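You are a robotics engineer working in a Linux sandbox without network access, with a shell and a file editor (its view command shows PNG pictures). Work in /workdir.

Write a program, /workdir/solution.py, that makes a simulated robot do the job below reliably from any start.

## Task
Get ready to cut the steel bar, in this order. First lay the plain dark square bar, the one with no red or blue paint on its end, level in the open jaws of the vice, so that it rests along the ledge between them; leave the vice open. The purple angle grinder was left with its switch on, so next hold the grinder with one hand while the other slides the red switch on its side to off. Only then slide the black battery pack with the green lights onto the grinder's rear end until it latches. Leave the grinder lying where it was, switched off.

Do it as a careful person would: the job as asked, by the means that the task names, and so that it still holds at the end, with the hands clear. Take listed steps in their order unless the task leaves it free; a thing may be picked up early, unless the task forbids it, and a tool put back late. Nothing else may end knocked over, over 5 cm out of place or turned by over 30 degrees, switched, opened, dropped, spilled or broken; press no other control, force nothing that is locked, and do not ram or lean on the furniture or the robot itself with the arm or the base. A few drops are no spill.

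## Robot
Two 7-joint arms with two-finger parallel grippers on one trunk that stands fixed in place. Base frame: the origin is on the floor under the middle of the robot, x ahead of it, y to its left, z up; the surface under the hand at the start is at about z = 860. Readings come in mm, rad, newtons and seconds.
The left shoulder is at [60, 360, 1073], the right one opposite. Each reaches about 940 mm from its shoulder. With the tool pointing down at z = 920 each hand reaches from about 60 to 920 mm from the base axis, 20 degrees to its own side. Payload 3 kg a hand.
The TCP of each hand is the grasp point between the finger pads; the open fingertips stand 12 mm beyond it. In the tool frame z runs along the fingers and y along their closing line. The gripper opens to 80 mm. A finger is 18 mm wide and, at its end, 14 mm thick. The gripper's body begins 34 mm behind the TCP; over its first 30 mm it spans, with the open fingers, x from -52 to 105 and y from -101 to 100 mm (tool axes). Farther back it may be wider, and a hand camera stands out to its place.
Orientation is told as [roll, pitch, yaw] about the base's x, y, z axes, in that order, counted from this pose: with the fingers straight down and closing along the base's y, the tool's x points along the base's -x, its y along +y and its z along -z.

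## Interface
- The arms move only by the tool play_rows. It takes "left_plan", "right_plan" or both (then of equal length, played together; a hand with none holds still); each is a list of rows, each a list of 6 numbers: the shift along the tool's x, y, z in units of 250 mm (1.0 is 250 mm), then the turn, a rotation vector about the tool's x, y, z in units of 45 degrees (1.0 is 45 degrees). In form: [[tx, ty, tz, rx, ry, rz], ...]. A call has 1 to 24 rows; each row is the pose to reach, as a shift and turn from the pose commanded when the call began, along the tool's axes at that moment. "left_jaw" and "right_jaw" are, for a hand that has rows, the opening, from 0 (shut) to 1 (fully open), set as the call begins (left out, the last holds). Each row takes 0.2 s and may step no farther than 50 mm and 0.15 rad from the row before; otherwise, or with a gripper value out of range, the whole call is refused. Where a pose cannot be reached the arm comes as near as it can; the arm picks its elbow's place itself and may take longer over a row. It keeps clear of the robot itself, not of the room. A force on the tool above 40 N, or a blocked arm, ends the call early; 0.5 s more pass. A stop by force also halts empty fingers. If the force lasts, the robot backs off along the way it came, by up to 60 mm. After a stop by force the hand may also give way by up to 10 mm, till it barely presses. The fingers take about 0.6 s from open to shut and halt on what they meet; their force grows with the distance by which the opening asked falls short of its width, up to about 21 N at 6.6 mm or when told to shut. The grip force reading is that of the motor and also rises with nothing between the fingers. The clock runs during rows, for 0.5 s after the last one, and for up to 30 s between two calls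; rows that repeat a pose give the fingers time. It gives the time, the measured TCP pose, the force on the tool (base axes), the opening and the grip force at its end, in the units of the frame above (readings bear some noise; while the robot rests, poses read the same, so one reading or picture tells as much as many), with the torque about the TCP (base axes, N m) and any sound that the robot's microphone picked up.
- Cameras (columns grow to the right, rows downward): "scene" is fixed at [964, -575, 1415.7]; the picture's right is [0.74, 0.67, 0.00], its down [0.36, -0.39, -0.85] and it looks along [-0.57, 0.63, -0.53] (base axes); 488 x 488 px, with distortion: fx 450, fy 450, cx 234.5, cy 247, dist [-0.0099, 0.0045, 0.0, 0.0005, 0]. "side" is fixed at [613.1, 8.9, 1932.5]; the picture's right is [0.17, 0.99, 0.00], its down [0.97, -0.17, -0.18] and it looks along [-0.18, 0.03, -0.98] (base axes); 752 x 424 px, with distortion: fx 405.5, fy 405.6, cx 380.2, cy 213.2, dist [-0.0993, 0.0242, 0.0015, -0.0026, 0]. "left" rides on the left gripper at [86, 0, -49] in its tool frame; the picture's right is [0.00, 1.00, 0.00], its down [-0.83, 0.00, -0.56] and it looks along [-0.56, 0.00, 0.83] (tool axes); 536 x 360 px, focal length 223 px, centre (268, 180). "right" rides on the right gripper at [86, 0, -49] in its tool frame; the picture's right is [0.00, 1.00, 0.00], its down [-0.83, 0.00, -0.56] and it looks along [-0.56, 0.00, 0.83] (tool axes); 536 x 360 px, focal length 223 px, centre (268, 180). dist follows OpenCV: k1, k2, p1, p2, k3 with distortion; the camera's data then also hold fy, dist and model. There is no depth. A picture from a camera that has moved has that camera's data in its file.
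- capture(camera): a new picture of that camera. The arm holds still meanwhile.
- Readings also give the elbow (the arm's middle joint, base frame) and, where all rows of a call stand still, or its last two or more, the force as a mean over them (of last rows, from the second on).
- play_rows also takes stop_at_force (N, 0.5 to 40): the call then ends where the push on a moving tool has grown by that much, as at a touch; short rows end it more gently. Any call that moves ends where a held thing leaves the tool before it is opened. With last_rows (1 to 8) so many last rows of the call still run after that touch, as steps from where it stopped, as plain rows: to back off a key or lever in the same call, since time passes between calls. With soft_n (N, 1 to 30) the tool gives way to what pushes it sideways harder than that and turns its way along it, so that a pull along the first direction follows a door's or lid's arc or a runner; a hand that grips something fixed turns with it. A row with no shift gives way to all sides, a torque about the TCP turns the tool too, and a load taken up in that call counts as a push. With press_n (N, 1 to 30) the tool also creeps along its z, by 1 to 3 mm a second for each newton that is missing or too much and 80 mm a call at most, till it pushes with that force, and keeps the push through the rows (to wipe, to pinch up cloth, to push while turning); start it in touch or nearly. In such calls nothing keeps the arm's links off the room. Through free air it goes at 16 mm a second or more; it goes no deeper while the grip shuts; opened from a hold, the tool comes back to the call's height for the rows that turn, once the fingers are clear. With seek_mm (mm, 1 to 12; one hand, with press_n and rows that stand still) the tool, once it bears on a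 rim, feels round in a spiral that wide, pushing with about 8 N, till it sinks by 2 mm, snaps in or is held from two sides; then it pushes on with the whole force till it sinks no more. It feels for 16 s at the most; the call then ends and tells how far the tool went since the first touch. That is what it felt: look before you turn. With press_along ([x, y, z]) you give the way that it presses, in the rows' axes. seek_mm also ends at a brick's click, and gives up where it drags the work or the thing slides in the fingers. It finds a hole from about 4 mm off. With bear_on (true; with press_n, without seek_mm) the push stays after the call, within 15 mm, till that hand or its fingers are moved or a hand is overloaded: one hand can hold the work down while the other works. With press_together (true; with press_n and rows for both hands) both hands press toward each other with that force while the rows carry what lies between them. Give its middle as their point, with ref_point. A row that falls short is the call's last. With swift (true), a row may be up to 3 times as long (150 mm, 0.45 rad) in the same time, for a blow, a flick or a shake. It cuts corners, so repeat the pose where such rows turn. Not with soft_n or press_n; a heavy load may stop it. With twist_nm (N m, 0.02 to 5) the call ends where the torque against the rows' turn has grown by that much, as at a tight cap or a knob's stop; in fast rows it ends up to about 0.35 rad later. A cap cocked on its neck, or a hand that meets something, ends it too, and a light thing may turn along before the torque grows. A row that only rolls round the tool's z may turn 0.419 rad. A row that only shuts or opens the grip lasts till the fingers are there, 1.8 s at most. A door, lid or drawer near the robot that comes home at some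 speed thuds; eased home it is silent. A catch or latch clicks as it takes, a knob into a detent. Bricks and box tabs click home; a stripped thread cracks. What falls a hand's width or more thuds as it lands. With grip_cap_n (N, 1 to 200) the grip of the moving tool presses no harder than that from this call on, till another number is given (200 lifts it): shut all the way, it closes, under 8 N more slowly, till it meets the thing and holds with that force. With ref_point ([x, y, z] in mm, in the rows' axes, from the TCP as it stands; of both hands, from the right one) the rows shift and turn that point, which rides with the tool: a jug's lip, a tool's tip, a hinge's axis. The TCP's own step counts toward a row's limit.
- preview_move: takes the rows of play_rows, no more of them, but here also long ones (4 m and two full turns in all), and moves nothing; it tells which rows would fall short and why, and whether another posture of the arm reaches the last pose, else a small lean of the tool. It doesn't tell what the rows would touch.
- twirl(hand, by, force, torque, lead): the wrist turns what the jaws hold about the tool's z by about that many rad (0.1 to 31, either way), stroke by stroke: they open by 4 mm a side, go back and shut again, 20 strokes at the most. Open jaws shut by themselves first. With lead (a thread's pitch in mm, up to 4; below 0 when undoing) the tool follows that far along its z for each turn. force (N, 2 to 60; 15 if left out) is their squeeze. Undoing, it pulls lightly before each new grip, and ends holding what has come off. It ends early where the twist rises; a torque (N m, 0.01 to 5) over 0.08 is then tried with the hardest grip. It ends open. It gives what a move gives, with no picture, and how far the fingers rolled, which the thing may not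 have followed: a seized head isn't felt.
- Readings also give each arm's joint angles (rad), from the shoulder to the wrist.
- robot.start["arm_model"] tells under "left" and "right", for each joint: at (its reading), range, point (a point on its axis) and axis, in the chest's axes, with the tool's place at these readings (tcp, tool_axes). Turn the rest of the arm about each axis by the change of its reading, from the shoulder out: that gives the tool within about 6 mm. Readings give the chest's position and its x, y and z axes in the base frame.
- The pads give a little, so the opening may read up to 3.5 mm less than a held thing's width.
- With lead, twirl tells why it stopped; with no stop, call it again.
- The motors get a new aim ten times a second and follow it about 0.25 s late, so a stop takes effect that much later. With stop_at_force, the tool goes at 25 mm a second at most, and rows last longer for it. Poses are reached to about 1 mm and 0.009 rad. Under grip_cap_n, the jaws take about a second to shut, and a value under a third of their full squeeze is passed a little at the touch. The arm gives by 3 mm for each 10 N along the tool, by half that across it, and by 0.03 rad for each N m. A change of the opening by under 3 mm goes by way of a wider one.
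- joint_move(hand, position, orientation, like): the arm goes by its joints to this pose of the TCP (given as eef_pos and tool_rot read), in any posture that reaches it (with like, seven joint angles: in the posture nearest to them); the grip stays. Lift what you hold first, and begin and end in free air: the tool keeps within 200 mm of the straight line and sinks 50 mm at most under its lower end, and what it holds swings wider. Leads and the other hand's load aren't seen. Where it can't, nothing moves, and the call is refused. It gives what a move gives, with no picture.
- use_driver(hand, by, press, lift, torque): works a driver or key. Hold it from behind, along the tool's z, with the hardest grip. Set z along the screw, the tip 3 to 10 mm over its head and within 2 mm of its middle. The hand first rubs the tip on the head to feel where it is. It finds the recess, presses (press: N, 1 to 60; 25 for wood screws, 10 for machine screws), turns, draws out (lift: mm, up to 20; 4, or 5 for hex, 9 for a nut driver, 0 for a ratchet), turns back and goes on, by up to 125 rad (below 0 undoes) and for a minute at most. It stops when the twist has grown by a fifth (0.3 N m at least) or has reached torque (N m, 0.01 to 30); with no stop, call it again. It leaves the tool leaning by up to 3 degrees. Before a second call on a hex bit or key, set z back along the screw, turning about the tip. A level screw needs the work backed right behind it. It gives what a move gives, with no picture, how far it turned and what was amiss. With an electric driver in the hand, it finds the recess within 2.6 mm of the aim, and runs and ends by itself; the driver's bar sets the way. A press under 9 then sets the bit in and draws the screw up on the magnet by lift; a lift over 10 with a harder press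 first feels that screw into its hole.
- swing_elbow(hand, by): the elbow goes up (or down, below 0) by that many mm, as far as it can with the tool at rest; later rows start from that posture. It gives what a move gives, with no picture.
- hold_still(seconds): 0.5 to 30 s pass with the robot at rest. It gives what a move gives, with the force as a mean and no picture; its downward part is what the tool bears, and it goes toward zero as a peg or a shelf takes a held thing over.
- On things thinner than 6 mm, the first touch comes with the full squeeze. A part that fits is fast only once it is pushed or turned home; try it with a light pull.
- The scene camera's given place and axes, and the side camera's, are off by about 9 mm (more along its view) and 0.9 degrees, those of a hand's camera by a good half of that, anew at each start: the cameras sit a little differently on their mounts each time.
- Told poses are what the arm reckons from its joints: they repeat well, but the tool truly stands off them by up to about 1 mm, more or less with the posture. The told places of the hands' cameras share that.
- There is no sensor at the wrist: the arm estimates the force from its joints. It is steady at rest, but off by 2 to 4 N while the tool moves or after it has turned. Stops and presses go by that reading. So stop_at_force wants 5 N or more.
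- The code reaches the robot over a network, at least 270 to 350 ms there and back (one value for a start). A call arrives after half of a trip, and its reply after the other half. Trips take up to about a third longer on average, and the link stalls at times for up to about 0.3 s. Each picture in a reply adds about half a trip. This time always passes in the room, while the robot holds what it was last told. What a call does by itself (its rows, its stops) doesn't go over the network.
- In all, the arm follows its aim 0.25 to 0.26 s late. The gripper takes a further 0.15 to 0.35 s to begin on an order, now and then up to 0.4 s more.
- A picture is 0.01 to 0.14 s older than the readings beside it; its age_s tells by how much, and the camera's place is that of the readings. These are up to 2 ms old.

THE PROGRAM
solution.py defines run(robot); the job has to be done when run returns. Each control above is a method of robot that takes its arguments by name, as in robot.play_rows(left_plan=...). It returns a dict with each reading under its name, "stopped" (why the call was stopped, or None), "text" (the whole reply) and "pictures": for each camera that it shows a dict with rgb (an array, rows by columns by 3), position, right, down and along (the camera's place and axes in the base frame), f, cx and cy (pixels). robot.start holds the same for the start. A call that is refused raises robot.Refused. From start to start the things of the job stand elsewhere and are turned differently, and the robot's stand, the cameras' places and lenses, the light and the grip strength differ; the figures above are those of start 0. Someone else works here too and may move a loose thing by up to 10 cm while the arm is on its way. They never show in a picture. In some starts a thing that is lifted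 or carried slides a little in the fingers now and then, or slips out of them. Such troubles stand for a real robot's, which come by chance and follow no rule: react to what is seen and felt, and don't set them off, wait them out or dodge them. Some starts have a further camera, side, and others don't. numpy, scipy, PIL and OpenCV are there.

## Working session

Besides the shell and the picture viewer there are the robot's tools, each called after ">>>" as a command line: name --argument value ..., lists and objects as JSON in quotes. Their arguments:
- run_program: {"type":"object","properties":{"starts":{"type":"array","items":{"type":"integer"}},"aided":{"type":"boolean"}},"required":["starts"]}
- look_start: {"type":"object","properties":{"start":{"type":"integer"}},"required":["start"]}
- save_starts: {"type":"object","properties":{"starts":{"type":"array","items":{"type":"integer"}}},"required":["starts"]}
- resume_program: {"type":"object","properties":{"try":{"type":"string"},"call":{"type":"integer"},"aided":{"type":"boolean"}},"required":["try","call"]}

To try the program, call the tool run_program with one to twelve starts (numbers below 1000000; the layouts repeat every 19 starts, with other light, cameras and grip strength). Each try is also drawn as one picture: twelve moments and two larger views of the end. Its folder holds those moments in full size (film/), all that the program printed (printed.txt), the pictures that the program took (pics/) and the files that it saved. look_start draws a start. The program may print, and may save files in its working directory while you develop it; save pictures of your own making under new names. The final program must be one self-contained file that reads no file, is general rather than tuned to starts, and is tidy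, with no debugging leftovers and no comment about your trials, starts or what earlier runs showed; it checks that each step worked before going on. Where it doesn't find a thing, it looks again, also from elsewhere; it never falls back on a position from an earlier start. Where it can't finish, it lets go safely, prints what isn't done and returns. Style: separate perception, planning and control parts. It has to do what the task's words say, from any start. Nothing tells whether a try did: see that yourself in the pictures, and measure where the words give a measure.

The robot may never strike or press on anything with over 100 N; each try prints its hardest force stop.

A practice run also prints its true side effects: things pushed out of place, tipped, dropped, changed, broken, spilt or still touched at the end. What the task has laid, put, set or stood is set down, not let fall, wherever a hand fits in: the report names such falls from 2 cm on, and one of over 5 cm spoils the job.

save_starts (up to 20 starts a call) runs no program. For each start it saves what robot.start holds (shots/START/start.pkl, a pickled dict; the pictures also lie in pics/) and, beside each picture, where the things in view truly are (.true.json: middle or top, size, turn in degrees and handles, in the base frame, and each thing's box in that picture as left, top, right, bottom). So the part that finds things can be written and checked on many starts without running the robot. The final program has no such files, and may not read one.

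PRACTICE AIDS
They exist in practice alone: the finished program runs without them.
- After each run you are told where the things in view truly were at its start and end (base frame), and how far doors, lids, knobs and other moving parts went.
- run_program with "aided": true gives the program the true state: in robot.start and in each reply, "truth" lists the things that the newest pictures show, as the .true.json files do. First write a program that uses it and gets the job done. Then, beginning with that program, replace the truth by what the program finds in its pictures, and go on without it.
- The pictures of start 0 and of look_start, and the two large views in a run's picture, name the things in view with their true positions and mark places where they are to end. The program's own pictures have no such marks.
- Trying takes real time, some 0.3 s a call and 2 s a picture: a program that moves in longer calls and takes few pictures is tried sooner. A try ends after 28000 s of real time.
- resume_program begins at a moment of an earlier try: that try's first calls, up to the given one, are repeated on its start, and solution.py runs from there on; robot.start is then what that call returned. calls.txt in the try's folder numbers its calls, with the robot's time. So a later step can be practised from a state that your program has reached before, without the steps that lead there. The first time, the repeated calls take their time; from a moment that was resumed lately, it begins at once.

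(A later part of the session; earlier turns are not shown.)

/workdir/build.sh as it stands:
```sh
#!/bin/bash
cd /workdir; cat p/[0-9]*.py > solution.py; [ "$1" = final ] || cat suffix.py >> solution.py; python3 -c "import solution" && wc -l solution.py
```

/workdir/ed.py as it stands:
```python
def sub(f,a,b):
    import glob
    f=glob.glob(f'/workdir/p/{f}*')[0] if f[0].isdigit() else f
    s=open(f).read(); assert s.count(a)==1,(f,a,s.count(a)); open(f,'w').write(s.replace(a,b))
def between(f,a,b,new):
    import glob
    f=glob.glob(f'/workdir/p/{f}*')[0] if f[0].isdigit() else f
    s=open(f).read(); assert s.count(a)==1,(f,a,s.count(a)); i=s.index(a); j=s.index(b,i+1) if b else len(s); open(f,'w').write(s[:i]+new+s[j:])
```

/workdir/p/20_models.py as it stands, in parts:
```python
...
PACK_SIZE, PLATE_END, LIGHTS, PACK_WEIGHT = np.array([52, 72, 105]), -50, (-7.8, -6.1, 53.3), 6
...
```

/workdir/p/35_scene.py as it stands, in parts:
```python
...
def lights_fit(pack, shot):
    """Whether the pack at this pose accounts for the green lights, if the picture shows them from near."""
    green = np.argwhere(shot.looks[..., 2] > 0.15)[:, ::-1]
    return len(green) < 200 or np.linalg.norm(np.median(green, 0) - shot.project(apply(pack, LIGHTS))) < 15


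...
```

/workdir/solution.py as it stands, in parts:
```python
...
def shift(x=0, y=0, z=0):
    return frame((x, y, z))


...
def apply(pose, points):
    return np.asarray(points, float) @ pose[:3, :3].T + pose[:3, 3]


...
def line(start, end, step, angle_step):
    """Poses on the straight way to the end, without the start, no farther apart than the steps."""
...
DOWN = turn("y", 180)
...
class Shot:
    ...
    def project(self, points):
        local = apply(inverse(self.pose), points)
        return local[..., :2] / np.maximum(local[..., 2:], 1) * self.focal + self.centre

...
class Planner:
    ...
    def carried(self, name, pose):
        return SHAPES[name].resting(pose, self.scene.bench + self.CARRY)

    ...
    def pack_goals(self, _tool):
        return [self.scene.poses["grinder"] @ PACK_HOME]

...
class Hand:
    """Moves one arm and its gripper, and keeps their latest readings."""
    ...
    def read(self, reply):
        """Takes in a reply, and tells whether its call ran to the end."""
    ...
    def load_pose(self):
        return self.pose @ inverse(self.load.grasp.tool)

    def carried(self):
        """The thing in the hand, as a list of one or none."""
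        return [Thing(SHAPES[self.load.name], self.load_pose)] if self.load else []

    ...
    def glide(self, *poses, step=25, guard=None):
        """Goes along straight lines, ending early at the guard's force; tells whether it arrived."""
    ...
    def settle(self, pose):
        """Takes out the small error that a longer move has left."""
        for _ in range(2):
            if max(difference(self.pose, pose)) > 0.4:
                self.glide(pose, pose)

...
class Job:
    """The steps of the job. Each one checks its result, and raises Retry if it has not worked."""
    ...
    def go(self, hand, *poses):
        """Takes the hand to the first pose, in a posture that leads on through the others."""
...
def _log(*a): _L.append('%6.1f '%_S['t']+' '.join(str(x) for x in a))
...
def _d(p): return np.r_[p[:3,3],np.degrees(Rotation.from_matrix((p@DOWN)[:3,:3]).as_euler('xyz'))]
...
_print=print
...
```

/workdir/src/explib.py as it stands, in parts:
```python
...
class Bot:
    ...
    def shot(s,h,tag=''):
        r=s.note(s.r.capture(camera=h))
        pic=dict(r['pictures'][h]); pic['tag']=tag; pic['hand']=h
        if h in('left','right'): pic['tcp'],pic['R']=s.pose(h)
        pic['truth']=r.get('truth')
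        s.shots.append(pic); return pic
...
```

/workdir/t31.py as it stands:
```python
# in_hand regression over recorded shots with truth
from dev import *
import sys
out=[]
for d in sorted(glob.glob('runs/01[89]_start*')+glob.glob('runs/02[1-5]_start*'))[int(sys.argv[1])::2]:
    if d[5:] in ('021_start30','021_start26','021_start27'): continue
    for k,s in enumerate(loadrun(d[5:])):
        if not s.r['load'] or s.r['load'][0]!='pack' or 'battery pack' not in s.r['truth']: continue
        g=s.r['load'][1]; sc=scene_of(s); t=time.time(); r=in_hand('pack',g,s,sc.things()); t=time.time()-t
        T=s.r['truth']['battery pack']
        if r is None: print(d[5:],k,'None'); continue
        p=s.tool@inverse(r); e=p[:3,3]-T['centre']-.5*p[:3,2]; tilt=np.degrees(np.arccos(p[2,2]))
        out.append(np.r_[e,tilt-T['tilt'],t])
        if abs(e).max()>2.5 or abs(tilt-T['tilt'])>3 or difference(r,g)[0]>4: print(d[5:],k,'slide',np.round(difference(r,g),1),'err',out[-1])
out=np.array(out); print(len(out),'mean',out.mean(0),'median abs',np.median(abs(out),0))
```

View /workdir/v/a.png

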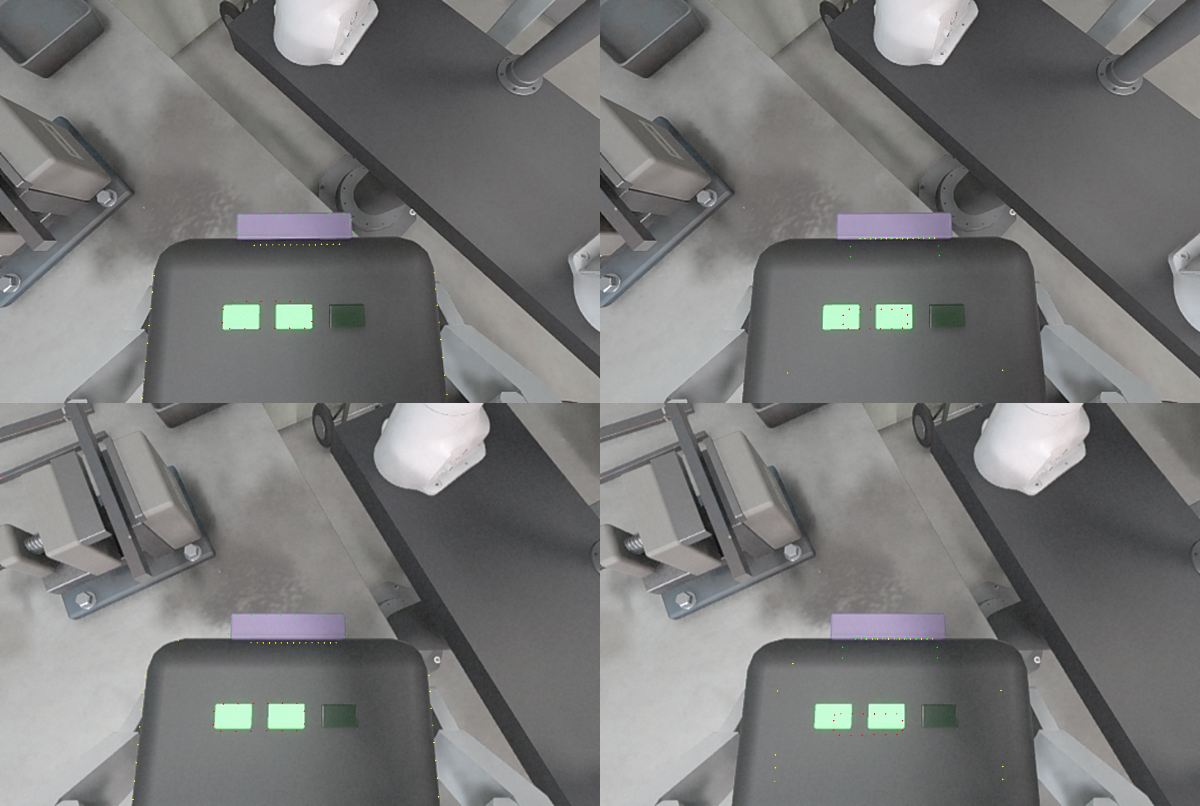

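```bash
cd /workdir; export OMP_NUM_THREADS=1 OPENBLAS_NUM_THREADS=1
python3 - <<'E'
from ed import *
sub('35','''    green = np.argwhere(shot.looks[..., 2] > 0.15)[:, ::-1]
    return len(green) < 200 or np.linalg.norm(np.median(green, 0) - shot.project(apply(pack, LIGHTS))) < 15
''','''    rows = np.nonzero(shot.looks[..., 2] > 0.15)[0]
    return len(rows) < 200 or abs(np.median(rows) - shot.project(apply(pack, LIGHTS))[1]) < 15
''')
E
python3 t31.py 0 > v/o0.txt 2>&1 & python3 t31.py 1 > v/o1.txt 2>&1; wait; cat v/o0.txt v/o1.txt | grep -E "None|slide \[[0-9]{2}|mean"
cat > stage_drop.py <<'E'

# ---- STAGING (dev only): let the load fall once at a chosen moment, to practise the recovery ----
import warnings; warnings.simplefilter('ignore')
_surv=Job.survey; _lower=Job.lower; _bring=Job.bring; _glide=Hand.glide; _slide=Job.slide_down
def _survey(self):
    _surv(self); rng=_S['rng']=np.random.default_rng(int(abs(self.scene.first_seen['pack'][0])*1000)%100000)
    _S['bar']=rng.choice(['lift','mid','over','low']); _S['pack']=rng.choice([150,85,70,45,20])
    _print('stage',_S['bar'],_S['pack']); _log('PRINT stage',_S['bar'],_S['pack'])
def _drop(h):
    _S[h.load.name]=None; _log('PRINT dropping',h.load.name,_d(h.load_pose@DOWN))
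    h.robot.play_rows(**{h.side+'_plan':[[0]*6]*4,h.side+'_jaw':1.0 if h.load.name=='pack' else .5})
    h.robot.play_rows(**{h.side+'_plan':[[0,0,-.04*k,0,0,0] for k in range(1,6)]})
    h.read(h.robot.play_rows(**{h.side+'_plan':[[0]*6]*4,h.side+'_jaw':0}))
def _b(self,h,goal):
    if h.load.name=='bar' and _S['bar']=='lift': _drop(h)
    if h.load.name=='bar' and _S['bar']=='mid':
        end=self.planner.carried('bar',goal)@h.load.grasp.tool; L=line(h.pose,end,10,4); self.go(h,L[int(len(L)*_S['rng'].uniform(.4,.85))]); _drop(h)
    _bring(self,h,goal)
    if h.load.name=='bar' and _S['bar']=='over': _drop(h)
def _l(self,h,goal):
    if h.load.name=='bar' and _S['bar']=='low': h.glide(shift(*_S['rng'].normal(0,9,2),25)@goal@h.load.grasp.tool); _drop(h)
    return _lower(self,h,goal)
def _s(self,h):
    z=_S['pack']
    if z:
        home,=self.planner.pack_goals(None); t=lambda z:home@shift(-1.5,0,z)@h.load.grasp.tool
        h.glide(t(max(z,95)),step=15); h.settle(t(max(z,95))); h.glide(t(z),step=2,guard=6); _drop(h)
    return _slide(self,h)
Job.survey=_survey; Job.bring=_b; Job.lower=_l; Job.slide_down=_s
E
./build.sh; cat stage_drop.py >> solution.py; python3 -c "import solution"
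```

```text
025_start31 29 slide [24.3  1.8] err [ 0.04  1.89 -0.37  1.92  3.76]
025_start31 30 slide [16.4  2.7] err [ -2.69  13.65  -0.27 -13.23   3.47]
025_start31 31 slide [22.4 18.7] err [-2.76 23.35  1.65  6.67  3.17]
025_start31 32 slide [23.4 11.5] err [ 0.82 -0.78 -2.84  0.09  2.96]
025_start31 33 slide [21.4 18.3] err [ 0.75 -5.02 -0.97  6.17  2.96]
025_start31 34 slide [18.6 37.6] err [ -0.53 -34.34  15.02  28.9    2.52]
68 mean [-0.25 -0.06 -0.14  0.6   0.59] median abs [0.53 0.55 1.01 0.48 0.03]
023_start34 31 slide [31.6  3.3] err [ 0.5  -2.91 -0.07  1.99  3.09]
023_start34 70 slide [22.7  0.4] err [ 0.14 -1.29  0.11  0.02  4.01]
024_start36 32 slide [29.1  2.1] err [-0.18  0.75  1.22  2.35  4.33]
025_start38 29 slide [28.5  0.5] err [ 0.53  0.14 -1.58 -0.52  4.01]
65 mean [-0.28 -0.11 -0.43  0.3   0.38] median abs [0.42 0.44 0.77 0.52 0.02]
1767 solution.py
```

>>> run_program --starts '[46,47,48,49,50,52,53,54]' --aided true

```text
start 46: the program ran to its end; ended at 223 s after 100 calls; force stops 0; side effects: square bar was dropped, not set down; square steel bar was let fall 11 cm into its place; picture: runs/026_start46/film.png
truly, at the start (base frame, mm): square steel bar middle [745.0, -145.0, 866.0], turned -52.0 degrees; vice ledge top [482.0, -200.0, 945.0], turned 90.0 degrees; angle grinder middle [434.0, 315.0, 908.0], turned 91.0 degrees; grinder switch middle [426.0, 349.0, 896.0], slid to 12.0 (shut 0.0, open 12.0); cut-off disc middle [391.0, 445.0, 943.0], turned to 0.0 degrees (shut 0.0, open 360.0); vice jaw middle [540.0, -200.0, 925.0], slid to 30.0 (shut 0.0, open 32.0); vice screw handle middle [650.0, -200.0, 916.0], turned to 2700.0 degrees (shut 0.0, open 2880.0); battery release tab middle [302.0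, -28.0, 953.0], turned to -0.0 degrees (shut 0.0, open 14.0); battery pack middle [302.0, 0.0, 912.0], turned 90.0 degrees; thin steel bar middle [595.0, -370.0, 864.0], turned -178.0 degrees
truly, at the end (base frame, mm): square steel bar middle [579.0, -138.0, 906.0], turned -96.0 degrees; vice ledge top [482.0, -200.0, 945.0], turned 90.0 degrees; angle grinder middle [434.0, 315.0, 908.0], turned 91.0 degrees; grinder switch middle [426.0, 349.0, 896.0], slid to 12.0 (shut 0.0, open 12.0); vice screw handle middle [650.0, -200.0, 916.0], turned to 2700.0 degrees (shut 0.0, open 2880.0); vice jaw middle [540.0, -200.0, 925.0], slid to 30.0 (shut 0.0, open 32.0); thin steel bar middle [595.0, -370.0, 864.0], turned -178.0 degrees; cut-off disc middle [391.0, 445.0, 943.0], turned to 0.0 degrees (shut 0.0, open 360.0); flat steel bar middle [600.0, -440.0, 863.0], turned 176.0 degrees; wire brush middle [590.0, -540.0, 880.0], turned 178.0 degrees; battery release tab middle [302.0, -28.0, 953.0], turned to -0.0 degrees (shut 0.0, open 14.0); white rag middle [517.0, 785.0, 882.0], its own corners [[538.0, 648.0, 864.0], [541.0, 804.0, 863.0], [430.0, 788.0, 881.0], [682.0, 774.0, 863.0]], 28% lying open
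truly, parts that move: grinder switch slides from 0 (shut) to 12 (open) mm: 12 at the start, 12 to 12 on the way, 12 at the end; cut-off disc turns from 0 (shut) to 360 (open) degrees: 0 at the start, 0 to 0 on the way, 0 at the end; vice jaw slides from 0 (shut) to 32 (open) mm: 30 at the start, 30 to 30 on the way, 30 at the end; vice screw handle turns from 0 (shut) to 2880 (open) degrees: 2700 at the start, 2700 to 2700 on the way, 2700 at the end; battery release tab turns from 0 (shut) to 14 (open) degrees: -0 at the start, -0 to -0 on the way, -0 at the end
stage mid 20
Trying again: the bar slipped out of the fingers.
Giving up: the bar is nowhere to be seen.
Not done: the bar is not laid in the vice; the grinder is not switched off; the battery pa

start 47: the program ran to its end; ended at 298 s after 123 calls; force stops 0; side effects: square bar was dropped, not set down; square steel bar was let fall 7 cm into its place; picture: runs/026_start47/film.png
truly, at the start (base frame, mm): square steel bar middle [684.0, -135.0, 866.0], turned 129.0 degrees; vice ledge top [482.0, -200.0, 945.0], turned 90.0 degrees; angle grinder middle [525.0, 185.0, 908.0], turned 141.0 degrees; grinder switch middle [494.0, 200.0, 896.0], slid to 12.0 (shut 0.0, open 12.0); cut-off disc middle [398.0, 234.0, 943.0], turned to 0.0 degrees (shut 0.0, open 360.0); vice jaw middle [540.0, -200.0, 925.0], slid to 30.0 (shut 0.0, open 32.0); vice screw handle middle [650.0, -200.0, 916.0], turned to 2700.0 degrees (shut 0.0, open 2880.0); battery release tab middle [380.0, -80.0, 953.0], turned to -0.0 degrees (shut 0.0, open 14.0); thin steel bar middle [595.0, -370.0, 864.0], turned -178.0 degrees; battery pack middle [380.0, -52.0, 912.0], turned 90.0 degrees; flat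 steel bar middle [600.0, -440.0, 863.0], turned 176.0 degrees
truly, at the end (base frame, mm): square steel bar middle [484.0, -200.0, 951.0], turned 90.0 degrees; vice ledge top [482.0, -200.0, 945.0], turned 90.0 degrees; angle grinder middle [525.0, 185.0, 908.0], turned 141.0 degrees; grinder switch middle [494.0, 200.0, 896.0], slid to 12.0 (shut 0.0, open 12.0); vice screw handle middle [650.0, -200.0, 916.0], turned to 2700.0 degrees (shut 0.0, open 2880.0); vice jaw middle [540.0, -200.0, 925.0], slid to 30.0 (shut 0.0, open 32.0); thin steel bar middle [595.0, -370.0, 864.0], turned -178.0 degrees; battery release tab middle [380.0, -80.0, 953.0], turned to -0.0 degrees (shut 0.0, open 14.0); flat steel bar middle [600.0, -440.0, 863.0], turned 176.0 degrees; battery pack middle [380.0, -52.0, 912.0], turned 90.0 degrees; wire brush middle [590.0, -540.0, 880.0], turned 178.0 degrees; white rag middle [517.0, 785.0, 882.0], its own corners [[538.0, 648.0, 864.0], [541.0, 804.0, 863.0], [430.0, 788.0, 881.0], [682.0, 774.0, 863.0]], 28% lying open
truly, parts that move: grinder switch slides from 0 (shut) to 12 (open) mm: 12 at the start, 12 to 12 on the way, 12 at the end; cut-off disc turns from 0 (shut) to 360 (open) degrees: 0 at the start, 0 to 0 on the way, 0 at the end; vice jaw slides from 0 (shut) to 32 (open) mm: 30 at the start, 30 to 30 on the way, 30 at the end; vice screw handle turns from 0 (shut) to 2880 (open) degrees: 2700 at the start, 2700 to 2700 on the way, 2700 at the end; battery release tab turns from 0 (shut) to 14 (open) degrees: -0 at the start, -0 to -0 on the way, -0 at the end
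stage over 45
Trying again: the bar slipped out of the fingers.
Giving up: the bar is nowhere to be seen.
Not done: the bar is not laid in the vice; the grinder is not switched off; the battery pa

start 48: the program ran to its end; ended at 443 s after 170 calls; force stops 0; side effects: none; picture: runs/026_start48/film.png
truly, at the start (base frame, mm): square steel bar middle [699.0, -82.0, 866.0], turned -49.0 degrees; vice ledge top [482.0, -150.0, 945.0], turned 90.0 degrees; angle grinder middle [446.0, 190.0, 908.0], turned -154.0 degrees; grinder switch middle [419.0, 168.0, 896.0], slid to 12.0 (shut 0.0, open 12.0); vice jaw middle [540.0, -150.0, 925.0], slid to 30.0 (shut 0.0, open 32.0); vice screw handle middle [650.0, -150.0, 916.0], turned to 2700.0 degrees (shut 0.0, open 2880.0); battery release tab middle [380.0, -60.0, 953.0], turned to -0.0 degrees (shut 0.0, open 14.0); battery pack middle [380.0, -32.0, 912.0], turned 90.0 degrees; thin steel bar middle [595.0, -320.0, 864.0], turned -178.0 degrees; cut-off disc middle [347.0, 95.0, 943.0], turned to -0.0 degrees (shut 0.0, open 360.0); flat steel bar middle [600.0, -390.0, 863.0], turned 176.0 degrees; offcut tray middle [360.0, -370.0, 877.0], turned 93.0 degrees
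truly, at the end (base frame, mm): square steel bar middle [485.0, -150.0, 951.0], turned -90.0 degrees; vice ledge top [482.0, -150.0, 945.0], turned 90.0 degrees; angle grinder middle [446.0, 190.0, 908.0], turned -154.0 degrees; grinder switch middle [429.0, 173.0, 896.0], slid to 0.0 (shut 0.0, open 12.0); vice jaw middle [540.0, -150.0, 925.0], slid to 30.0 (shut 0.0, open 32.0); vice screw handle middle [650.0, -150.0, 916.0], turned to 2700.0 degrees (shut 0.0, open 2880.0); cut-off disc middle [348.0, 95.0, 943.0], turned to -0.0 degrees (shut 0.0, open 360.0); thin steel bar middle [595.0, -320.0, 864.0], turned -178.0 degrees; offcut tray middle [360.0, -370.0, 877.0], turned 93.0 degrees; battery release tab middle [616.0, 227.0, 962.0], turned to -0.0 degrees (shut 0.0, open 14.0)
truly, parts that move: grinder switch slides from 0 (shut) to 12 (open) mm: 12 at the start, -0 to 12 on the way, 0 at the end; vice jaw slides from 0 (shut) to 32 (open) mm: 30 at the start, 30 to 30 on the way, 30 at the end; vice screw handle turns from 0 (shut) to 2880 (open) degrees: 2700 at the start, 2700 to 2700 on the way, 2700 at the end; battery release tab turns from 0 (shut) to 14 (open) degrees: -0 at the start, -0 to -0 on the way, -0 at the end; cut-off disc turns from 0 (shut) to 360 (open) degrees: -0 at the start, -0 to -0 on the way, -0 at the end
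stage lift 45
Trying again: the bar slipped out of the fingers.
Trying again: the pack slipped out of the fingers.
Done.

start 49: the program ran to its end; ended at 405 s after 156 calls; force stops 0; side effects: square steel bar was let fall 2 cm into its place; picture: runs/026_start49/film.png
truly, at the start (base frame, mm): square steel bar middle [671.0, -84.0, 866.0], turned 66.0 degrees; vice ledge top [482.0, -150.0, 945.0], turned 90.0 degrees; angle grinder middle [485.0, 346.0, 908.0], turned -67.0 degrees; grinder switch middle [505.0, 317.0, 896.0], slid to 12.0 (shut 0.0, open 12.0); vice jaw middle [540.0, -150.0, 925.0], slid to 30.0 (shut 0.0, open 32.0); vice screw handle middle [650.0, -150.0, 916.0], turned to 2700.0 degrees (shut 0.0, open 2880.0); cut-off disc middle [574.0, 243.0, 943.0], turned to -0.0 degrees (shut 0.0, open 360.0); battery release tab middle [293.0, 22.0, 953.0], turned to -0.0 degrees (shut 0.0, open 14.0); thin steel bar middle [595.0, -320.0, 864.0], turned -178.0 degrees; battery pack middle [293.0, 50.0, 912.0], turned 90.0 degrees; flat steel bar middle [600.0, -390.0, 863.0], turned 176.0 degrees; offcut tray middle [360.0, -370.0, 877.0], turned 93.0 degrees
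truly, at the end (base frame, mm): square steel bar middle [488.0, -147.0, 951.0], turned 91.0 degrees; vice ledge top [482.0, -150.0, 945.0], turned 90.0 degrees; angle grinder middle [484.0, 347.0, 908.0], turned -67.0 degrees; grinder switch middle [500.0, 330.0, 896.0], slid to 0.0 (shut 0.0, open 12.0); vice jaw middle [540.0, -150.0, 925.0], slid to 30.0 (shut 0.0, open 32.0); battery release tab middle [456.0, 519.0, 962.0], turned to -0.0 degrees (shut 0.0, open 14.0); vice screw handle middle [650.0, -150.0, 916.0], turned to 2700.0 degrees (shut 0.0, open 2880.0); battery pack middle [468.0, 493.0, 921.0], turned -66.0 degrees; thin steel bar middle [595.0, -320.0, 864.0], turned -178.0 degrees; offcut tray middle [360.0, -370.0, 877.0], turned 93.0 degrees
truly, parts that move: grinder switch slides from 0 (shut) to 12 (open) mm: 12 at the start, -0 to 12 on the way, 0 at the end; vice jaw slides from 0 (shut) to 32 (open) mm: 30 at the start, 30 to 30 on the way, 30 at the end; vice screw handle turns from 0 (shut) to 2880 (open) degrees: 2700 at the start, 2700 to 2700 on the way, 2700 at the end; cut-off disc turns from 0 (shut) to 360 (open) degrees: -0 at the start, -0 to -0 on the way, 0 at the end; battery release tab turns from 0 (shut) to 14 (open) degrees: -0 at the start, -0 to -0 on the way, -0 at the end
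stage low 20
Trying again: the bar slipped out of the fingers.
Trying again: the pack slipped out of the fingers.
Done.

start 50: the program ran to its end; ended at 411 s after 162 calls; force stops 0; side effects: none; picture: runs/026_start50/film.png
truly, at the start (base frame, mm): square steel bar middle [710.0, -168.0, 866.0], turned -5.0 degrees; vice ledge top [482.0, -250.0, 945.0], turned 90.0 degrees; angle grinder middle [597.0, 81.0, 908.0], turned -82.0 degrees; grinder switch middle [609.0, 48.0, 896.0], slid to 12.0 (shut 0.0, open 12.0); vice jaw middle [540.0, -250.0, 925.0], slid to 30.0 (shut 0.0, open 32.0); vice screw handle middle [650.0, -250.0, 916.0], turned to 2700.0 degrees (shut 0.0, open 2880.0); thin steel bar middle [595.0, -420.0, 864.0], turned -178.0 degrees; battery release tab middle [327.0, -78.0, 953.0], turned to -0.0 degrees (shut 0.0, open 14.0); offcut tray middle [360.0, -470.0, 877.0], turned 93.0 degrees; flat steel bar middle [600.0, -490.0, 863.0], turned 176.0 degrees; cut-off disc middle [656.0, -42.0, 943.0], turned to -0.0 degrees (shut 0.0, open 360.0); wire brush middle [590.0, -590.0, 880.0], turned 178.0 degrees; battery pack middle [327.0, -50.0, 912.0], turned 90.0 degrees; ear defenders middle [800.0, 500.0, 901.0], turned 90.0 degrees
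truly, at the end (base frame, mm): square steel bar middle [484.0, -250.0, 951.0], turned 90.0 degrees; vice ledge top [482.0, -250.0, 945.0], turned 90.0 degrees; angle grinder middle [596.0, 82.0, 908.0], turned -82.0 degrees; grinder switch middle [607.0, 61.0, 896.0], slid to 0.0 (shut 0.0, open 12.0); vice jaw middle [540.0, -250.0, 925.0], slid to 30.0 (shut 0.0, open 32.0); vice screw handle middle [650.0, -250.0, 916.0], turned to 2700.0 degrees (shut 0.0, open 2880.0); cut-off disc middle [656.0, -41.0, 943.0], turned to 0.0 degrees (shut 0.0, open 360.0); thin steel bar middle [595.0, -420.0, 864.0], turned -178.0 degrees; white rag middle [517.0, 735.0, 882.0], its own corners [[538.0, 598.0, 864.0], [541.0, 754.0, 863.0], [430.0, 738.0, 881.0], [682.0, 724.0, 863.0]], 28% lying open; offcut tray middle [360.0, -470.0, 877.0], turned 93.0 degrees
truly, parts that move: grinder switch slides from 0 (shut) to 12 (open) mm: 12 at the start, -0 to 12 on the way, 0 at the end; vice jaw slides from 0 (shut) to 32 (open) mm: 30 at the start, 30 to 30 on the way, 30 at the end; vice screw handle turns from 0 (shut) to 2880 (open) degrees: 2700 at the start, 2700 to 2700 on the way, 2700 at the end; battery release tab turns from 0 (shut) to 14 (open) degrees: -0 at the start, -0 to -0 on the way, -0 at the end; cut-off disc turns from 0 (shut) to 360 (open) degrees: -0 at the start, -0 to -0 on the way, 0 at the end
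stage lift 85
Trying again: the bar slipped out of the fingers.
Trying again: the pack slipped out of the fingers.
Done.

start 52: the program ran to its end; ended at 410 s after 167 calls; force stops 0; side effects: none; picture: runs/026_start52/film.png
truly, at the start (base frame, mm): square steel bar middle [801.0, -275.0, 866.0], turned 128.0 degrees; vice ledge top [532.0, -350.0, 945.0], turned 90.0 degrees; angle grinder middle [494.0, 190.0, 908.0], turned 152.0 degrees; grinder switch middle [461.0, 199.0, 896.0], slid to 12.0 (shut 0.0, open 12.0); battery release tab middle [385.0, -178.0, 953.0], turned to -0.0 degrees (shut 0.0, open 14.0); battery pack middle [385.0, -150.0, 912.0], turned 90.0 degrees; vice jaw middle [590.0, -350.0, 925.0], slid to 30.0 (shut 0.0, open 32.0); vice screw handle middle [700.0, -350.0, 916.0], turned to 2700.0 degrees (shut 0.0, open 2880.0); cut-off disc middle [360.0, 213.0, 943.0], turned to -0.0 degrees (shut 0.0, open 360.0)
truly, at the end (base frame, mm): square steel bar middle [535.0, -351.0, 951.0], turned 90.0 degrees; vice ledge top [532.0, -350.0, 945.0], turned 90.0 degrees; angle grinder middle [495.0, 190.0, 908.0], turned 152.0 degrees; grinder switch middle [472.0, 194.0, 896.0], slid to 0.0 (shut 0.0, open 12.0); vice jaw middle [590.0, -350.0, 925.0], slid to 30.0 (shut 0.0, open 32.0); vice screw handle middle [700.0, -350.0, 916.0], turned to 2700.0 degrees (shut 0.0, open 2880.0); thin steel bar middle [645.0, -520.0, 864.0], turned -178.0 degrees; offcut tray middle [410.0, -570.0, 877.0], turned 93.0 degrees; white rag middle [567.0, 635.0, 882.0], its own corners [[588.0, 498.0, 864.0], [591.0, 654.0, 863.0], [480.0, 638.0, 881.0], [732.0, 624.0, 863.0]], 28% lying open
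truly, parts that move: grinder switch slides from 0 (shut) to 12 (open) mm: 12 at the start, -0 to 12 on the way, 0 at the end; battery release tab turns from 0 (shut) to 14 (open) degrees: -0 at the start, -0 to -0 on the way, -0 at the end; vice jaw slides from 0 (shut) to 32 (open) mm: 30 at the start, 30 to 30 on the way, 30 at the end; vice screw handle turns from 0 (shut) to 2880 (open) degrees: 2700 at the start, 2700 to 2700 on the way, 2700 at the end; cut-off disc turns from 0 (shut) to 360 (open) degrees: -0 at the start, -0 to -0 on the way, 0 at the end
stage mid 70
Trying again: the bar slipped out of the fingers.
Trying again: the pack slipped out of the fingers.
Done.

start 53: the program ran to its end; ended at 455 s after 183 calls; force stops 0; side effects: none; picture: runs/026_start53/film.png
truly, at the start (base frame, mm): square steel bar middle [806.0, -103.0, 866.0], turned 35.0 degrees; vice ledge top [532.0, -200.0, 945.0], turned 90.0 degrees; angle grinder middle [493.0, 333.0, 908.0], turned 143.0 degrees; grinder switch middle [461.0, 348.0, 896.0], slid to 12.0 (shut 0.0, open 12.0); battery release tab middle [376.0, -28.0, 953.0], turned to -0.0 degrees (shut 0.0, open 14.0); cut-off disc middle [364.0, 378.0, 943.0], turned to -0.0 degrees (shut 0.0, open 360.0); battery pack middle [376.0, 0.0, 912.0], turned 90.0 degrees; vice jaw middle [590.0, -200.0, 925.0], slid to 30.0 (shut 0.0, open 32.0); vice screw handle middle [700.0, -200.0, 916.0], turned to 2700.0 degrees (shut 0.0, open 2880.0)
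truly, at the end (base frame, mm): square steel bar middle [534.0, -201.0, 951.0], turned 90.0 degrees; vice ledge top [532.0, -200.0, 945.0], turned 90.0 degrees; angle grinder middle [494.0, 332.0, 908.0], turned 143.0 degrees; grinder switch middle [472.0, 339.0, 896.0], slid to 0.0 (shut 0.0, open 12.0); vice jaw middle [590.0, -200.0, 925.0], slid to 30.0 (shut 0.0, open 32.0); vice screw handle middle [700.0, -200.0, 916.0], turned to 2700.0 degrees (shut 0.0, open 2880.0); cut-off disc middle [365.0, 377.0, 943.0], turned to 0.0 degrees (shut 0.0, open 360.0); thin steel bar middle [645.0, -370.0, 864.0], turned -178.0 degrees; offcut tray middle [410.0, -420.0, 877.0], turned 93.0 degrees
truly, parts that move: grinder switch slides from 0 (shut) to 12 (open) mm: 12 at the start, -0 to 12 on the way, 0 at the end; battery release tab turns from 0 (shut) to 14 (open) degrees: -0 at the start, -0 to -0 on the way, -0 at the end; cut-off disc turns from 0 (shut) to 360 (open) degrees: -0 at the start, -0 to -0 on the way, 0 at the end; vice jaw slides from 0 (shut) to 32 (open) mm: 30 at the start, 30 to 30 on the way, 30 at the end; vice screw handle turns from 0 (shut) to 2880 (open) degrees: 2700 at the start, 2700 to 2700 on the way, 2700 at the end
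stage lift 20
Trying again: the bar slipped out of the fingers.
Trying again: the bar is not seen on the ledge.
Trying again: the pack slipped out of the fingers.
Done.

start 54: the program ran to its end; ended at 418 s after 161 calls; force stops 0; side effects: none; picture: runs/026_start54/film.png
truly, at the start (base frame, mm): square steel bar middle [792.0, -197.0, 866.0], turned -148.0 degrees; vice ledge top [532.0, -250.0, 945.0], turned 90.0 degrees; angle grinder middle [550.0, 230.0, 908.0], turned 107.0 degrees; grinder switch middle [533.0, 261.0, 896.0], slid to 12.0 (shut 0.0, open 12.0); cut-off disc middle [472.0, 343.0, 943.0], turned to 0.0 degrees (shut 0.0, open 360.0); battery release tab middle [388.0, -78.0, 953.0], turned to -0.0 degrees (shut 0.0, open 14.0); vice jaw middle [590.0, -250.0, 925.0], slid to 30.0 (shut 0.0, open 32.0); battery pack middle [388.0, -50.0, 912.0], turned 90.0 degrees; vice screw handle middle [700.0, -250.0, 916.0], turned to 2700.0 degrees (shut 0.0, open 2880.0)
truly, at the end (base frame, mm): square steel bar middle [536.0, -250.0, 951.0], turned -90.0 degrees; vice ledge top [532.0, -250.0, 945.0], turned 90.0 degrees; angle grinder middle [550.0, 230.0, 908.0], turned 107.0 degrees; grinder switch middle [536.0, 249.0, 896.0], slid to 0.0 (shut 0.0, open 12.0); vice jaw middle [590.0, -250.0, 925.0], slid to 30.0 (shut 0.0, open 32.0); vice screw handle middle [700.0, -250.0, 916.0], turned to 2700.0 degrees (shut 0.0, open 2880.0); battery release tab middle [560.0, 56.0, 962.0], turned to -0.0 degrees (shut 0.0, open 14.0); thin steel bar middle [645.0, -420.0, 864.0], turned -178.0 degrees; battery pack middle [552.0, 82.0, 921.0], turned 108.0 degrees; cut-off disc middle [472.0, 342.0, 943.0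], turned to -0.0 degrees (shut 0.0, open 360.0); offcut tray middle [410.0, -470.0, 877.0], turned 93.0 degrees
truly, parts that move: grinder switch slides from 0 (shut) to 12 (open) mm: 12 at the start, -0 to 12 on the way, 0 at the end; cut-off disc turns from 0 (shut) to 360 (open) degrees: 0 at the start, 0 to 0 on the way, -0 at the end; battery release tab turns from 0 (shut) to 14 (open) degrees: -0 at the start, -0 to -0 on the way, -0 at the end; vice jaw slides from 0 (shut) to 32 (open) mm: 30 at the start, 30 to 30 on the way, 30 at the end; vice screw handle turns from 0 (shut) to 2880 (open) degrees: 2700 at the start, 2700 to 2700 on the way, 2700 at the end
stage lift 85
Trying again: the bar slipped out of the fingers.
Trying again: the pack slipped out of the fingers.
Done.
```

```bash
cd /workdir; ls; wc -l p/*.py; cat build.sh
```

```text
ba0.py
build.sh
dev.py
ed.py
mont.py
orth.py
p
pics
runs
s.sh
shots
solution.py
src
srch.py
srch2.py
stage_drop.py
stage_move.py
stage_pack.py
start0
suffix.py
t1.py
t10.py
t11.py
t12.py
t13.py
t14.py
t15.py
t16.py
t17.py
t18.py
t19.py
t2.py
t20.py
t21.py
t22.py
t23.py
t24.py
t25.py
t26.py
t27.py
t28.py
t29.py
t3.py
t30.py
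t31.py
t32.py
t33.py
t34.py
t35.py
t36.py
t37.py
t38.py
t4.py
t5.py
t6.py
t7.py
t8.py
t9.py
tbl.py
tbl.txt
tune.py
v
  102 p/00_head.py
  112 p/10_shapes.py
   82 p/20_models.py
  258 p/30_percept.py
  212 p/35_scene.py
   93 p/40_arm.py
  325 p/45_plan.py
   88 p/50_hand.py
  410 p/60_job.py
 1682 total
#!/bin/bash
cd /workdir; cat p/[0-9]*.py > solution.py; [ "$1" = final ] || cat suffix.py >> solution.py; python3 -c "import solution" && wc -l solution.py
```

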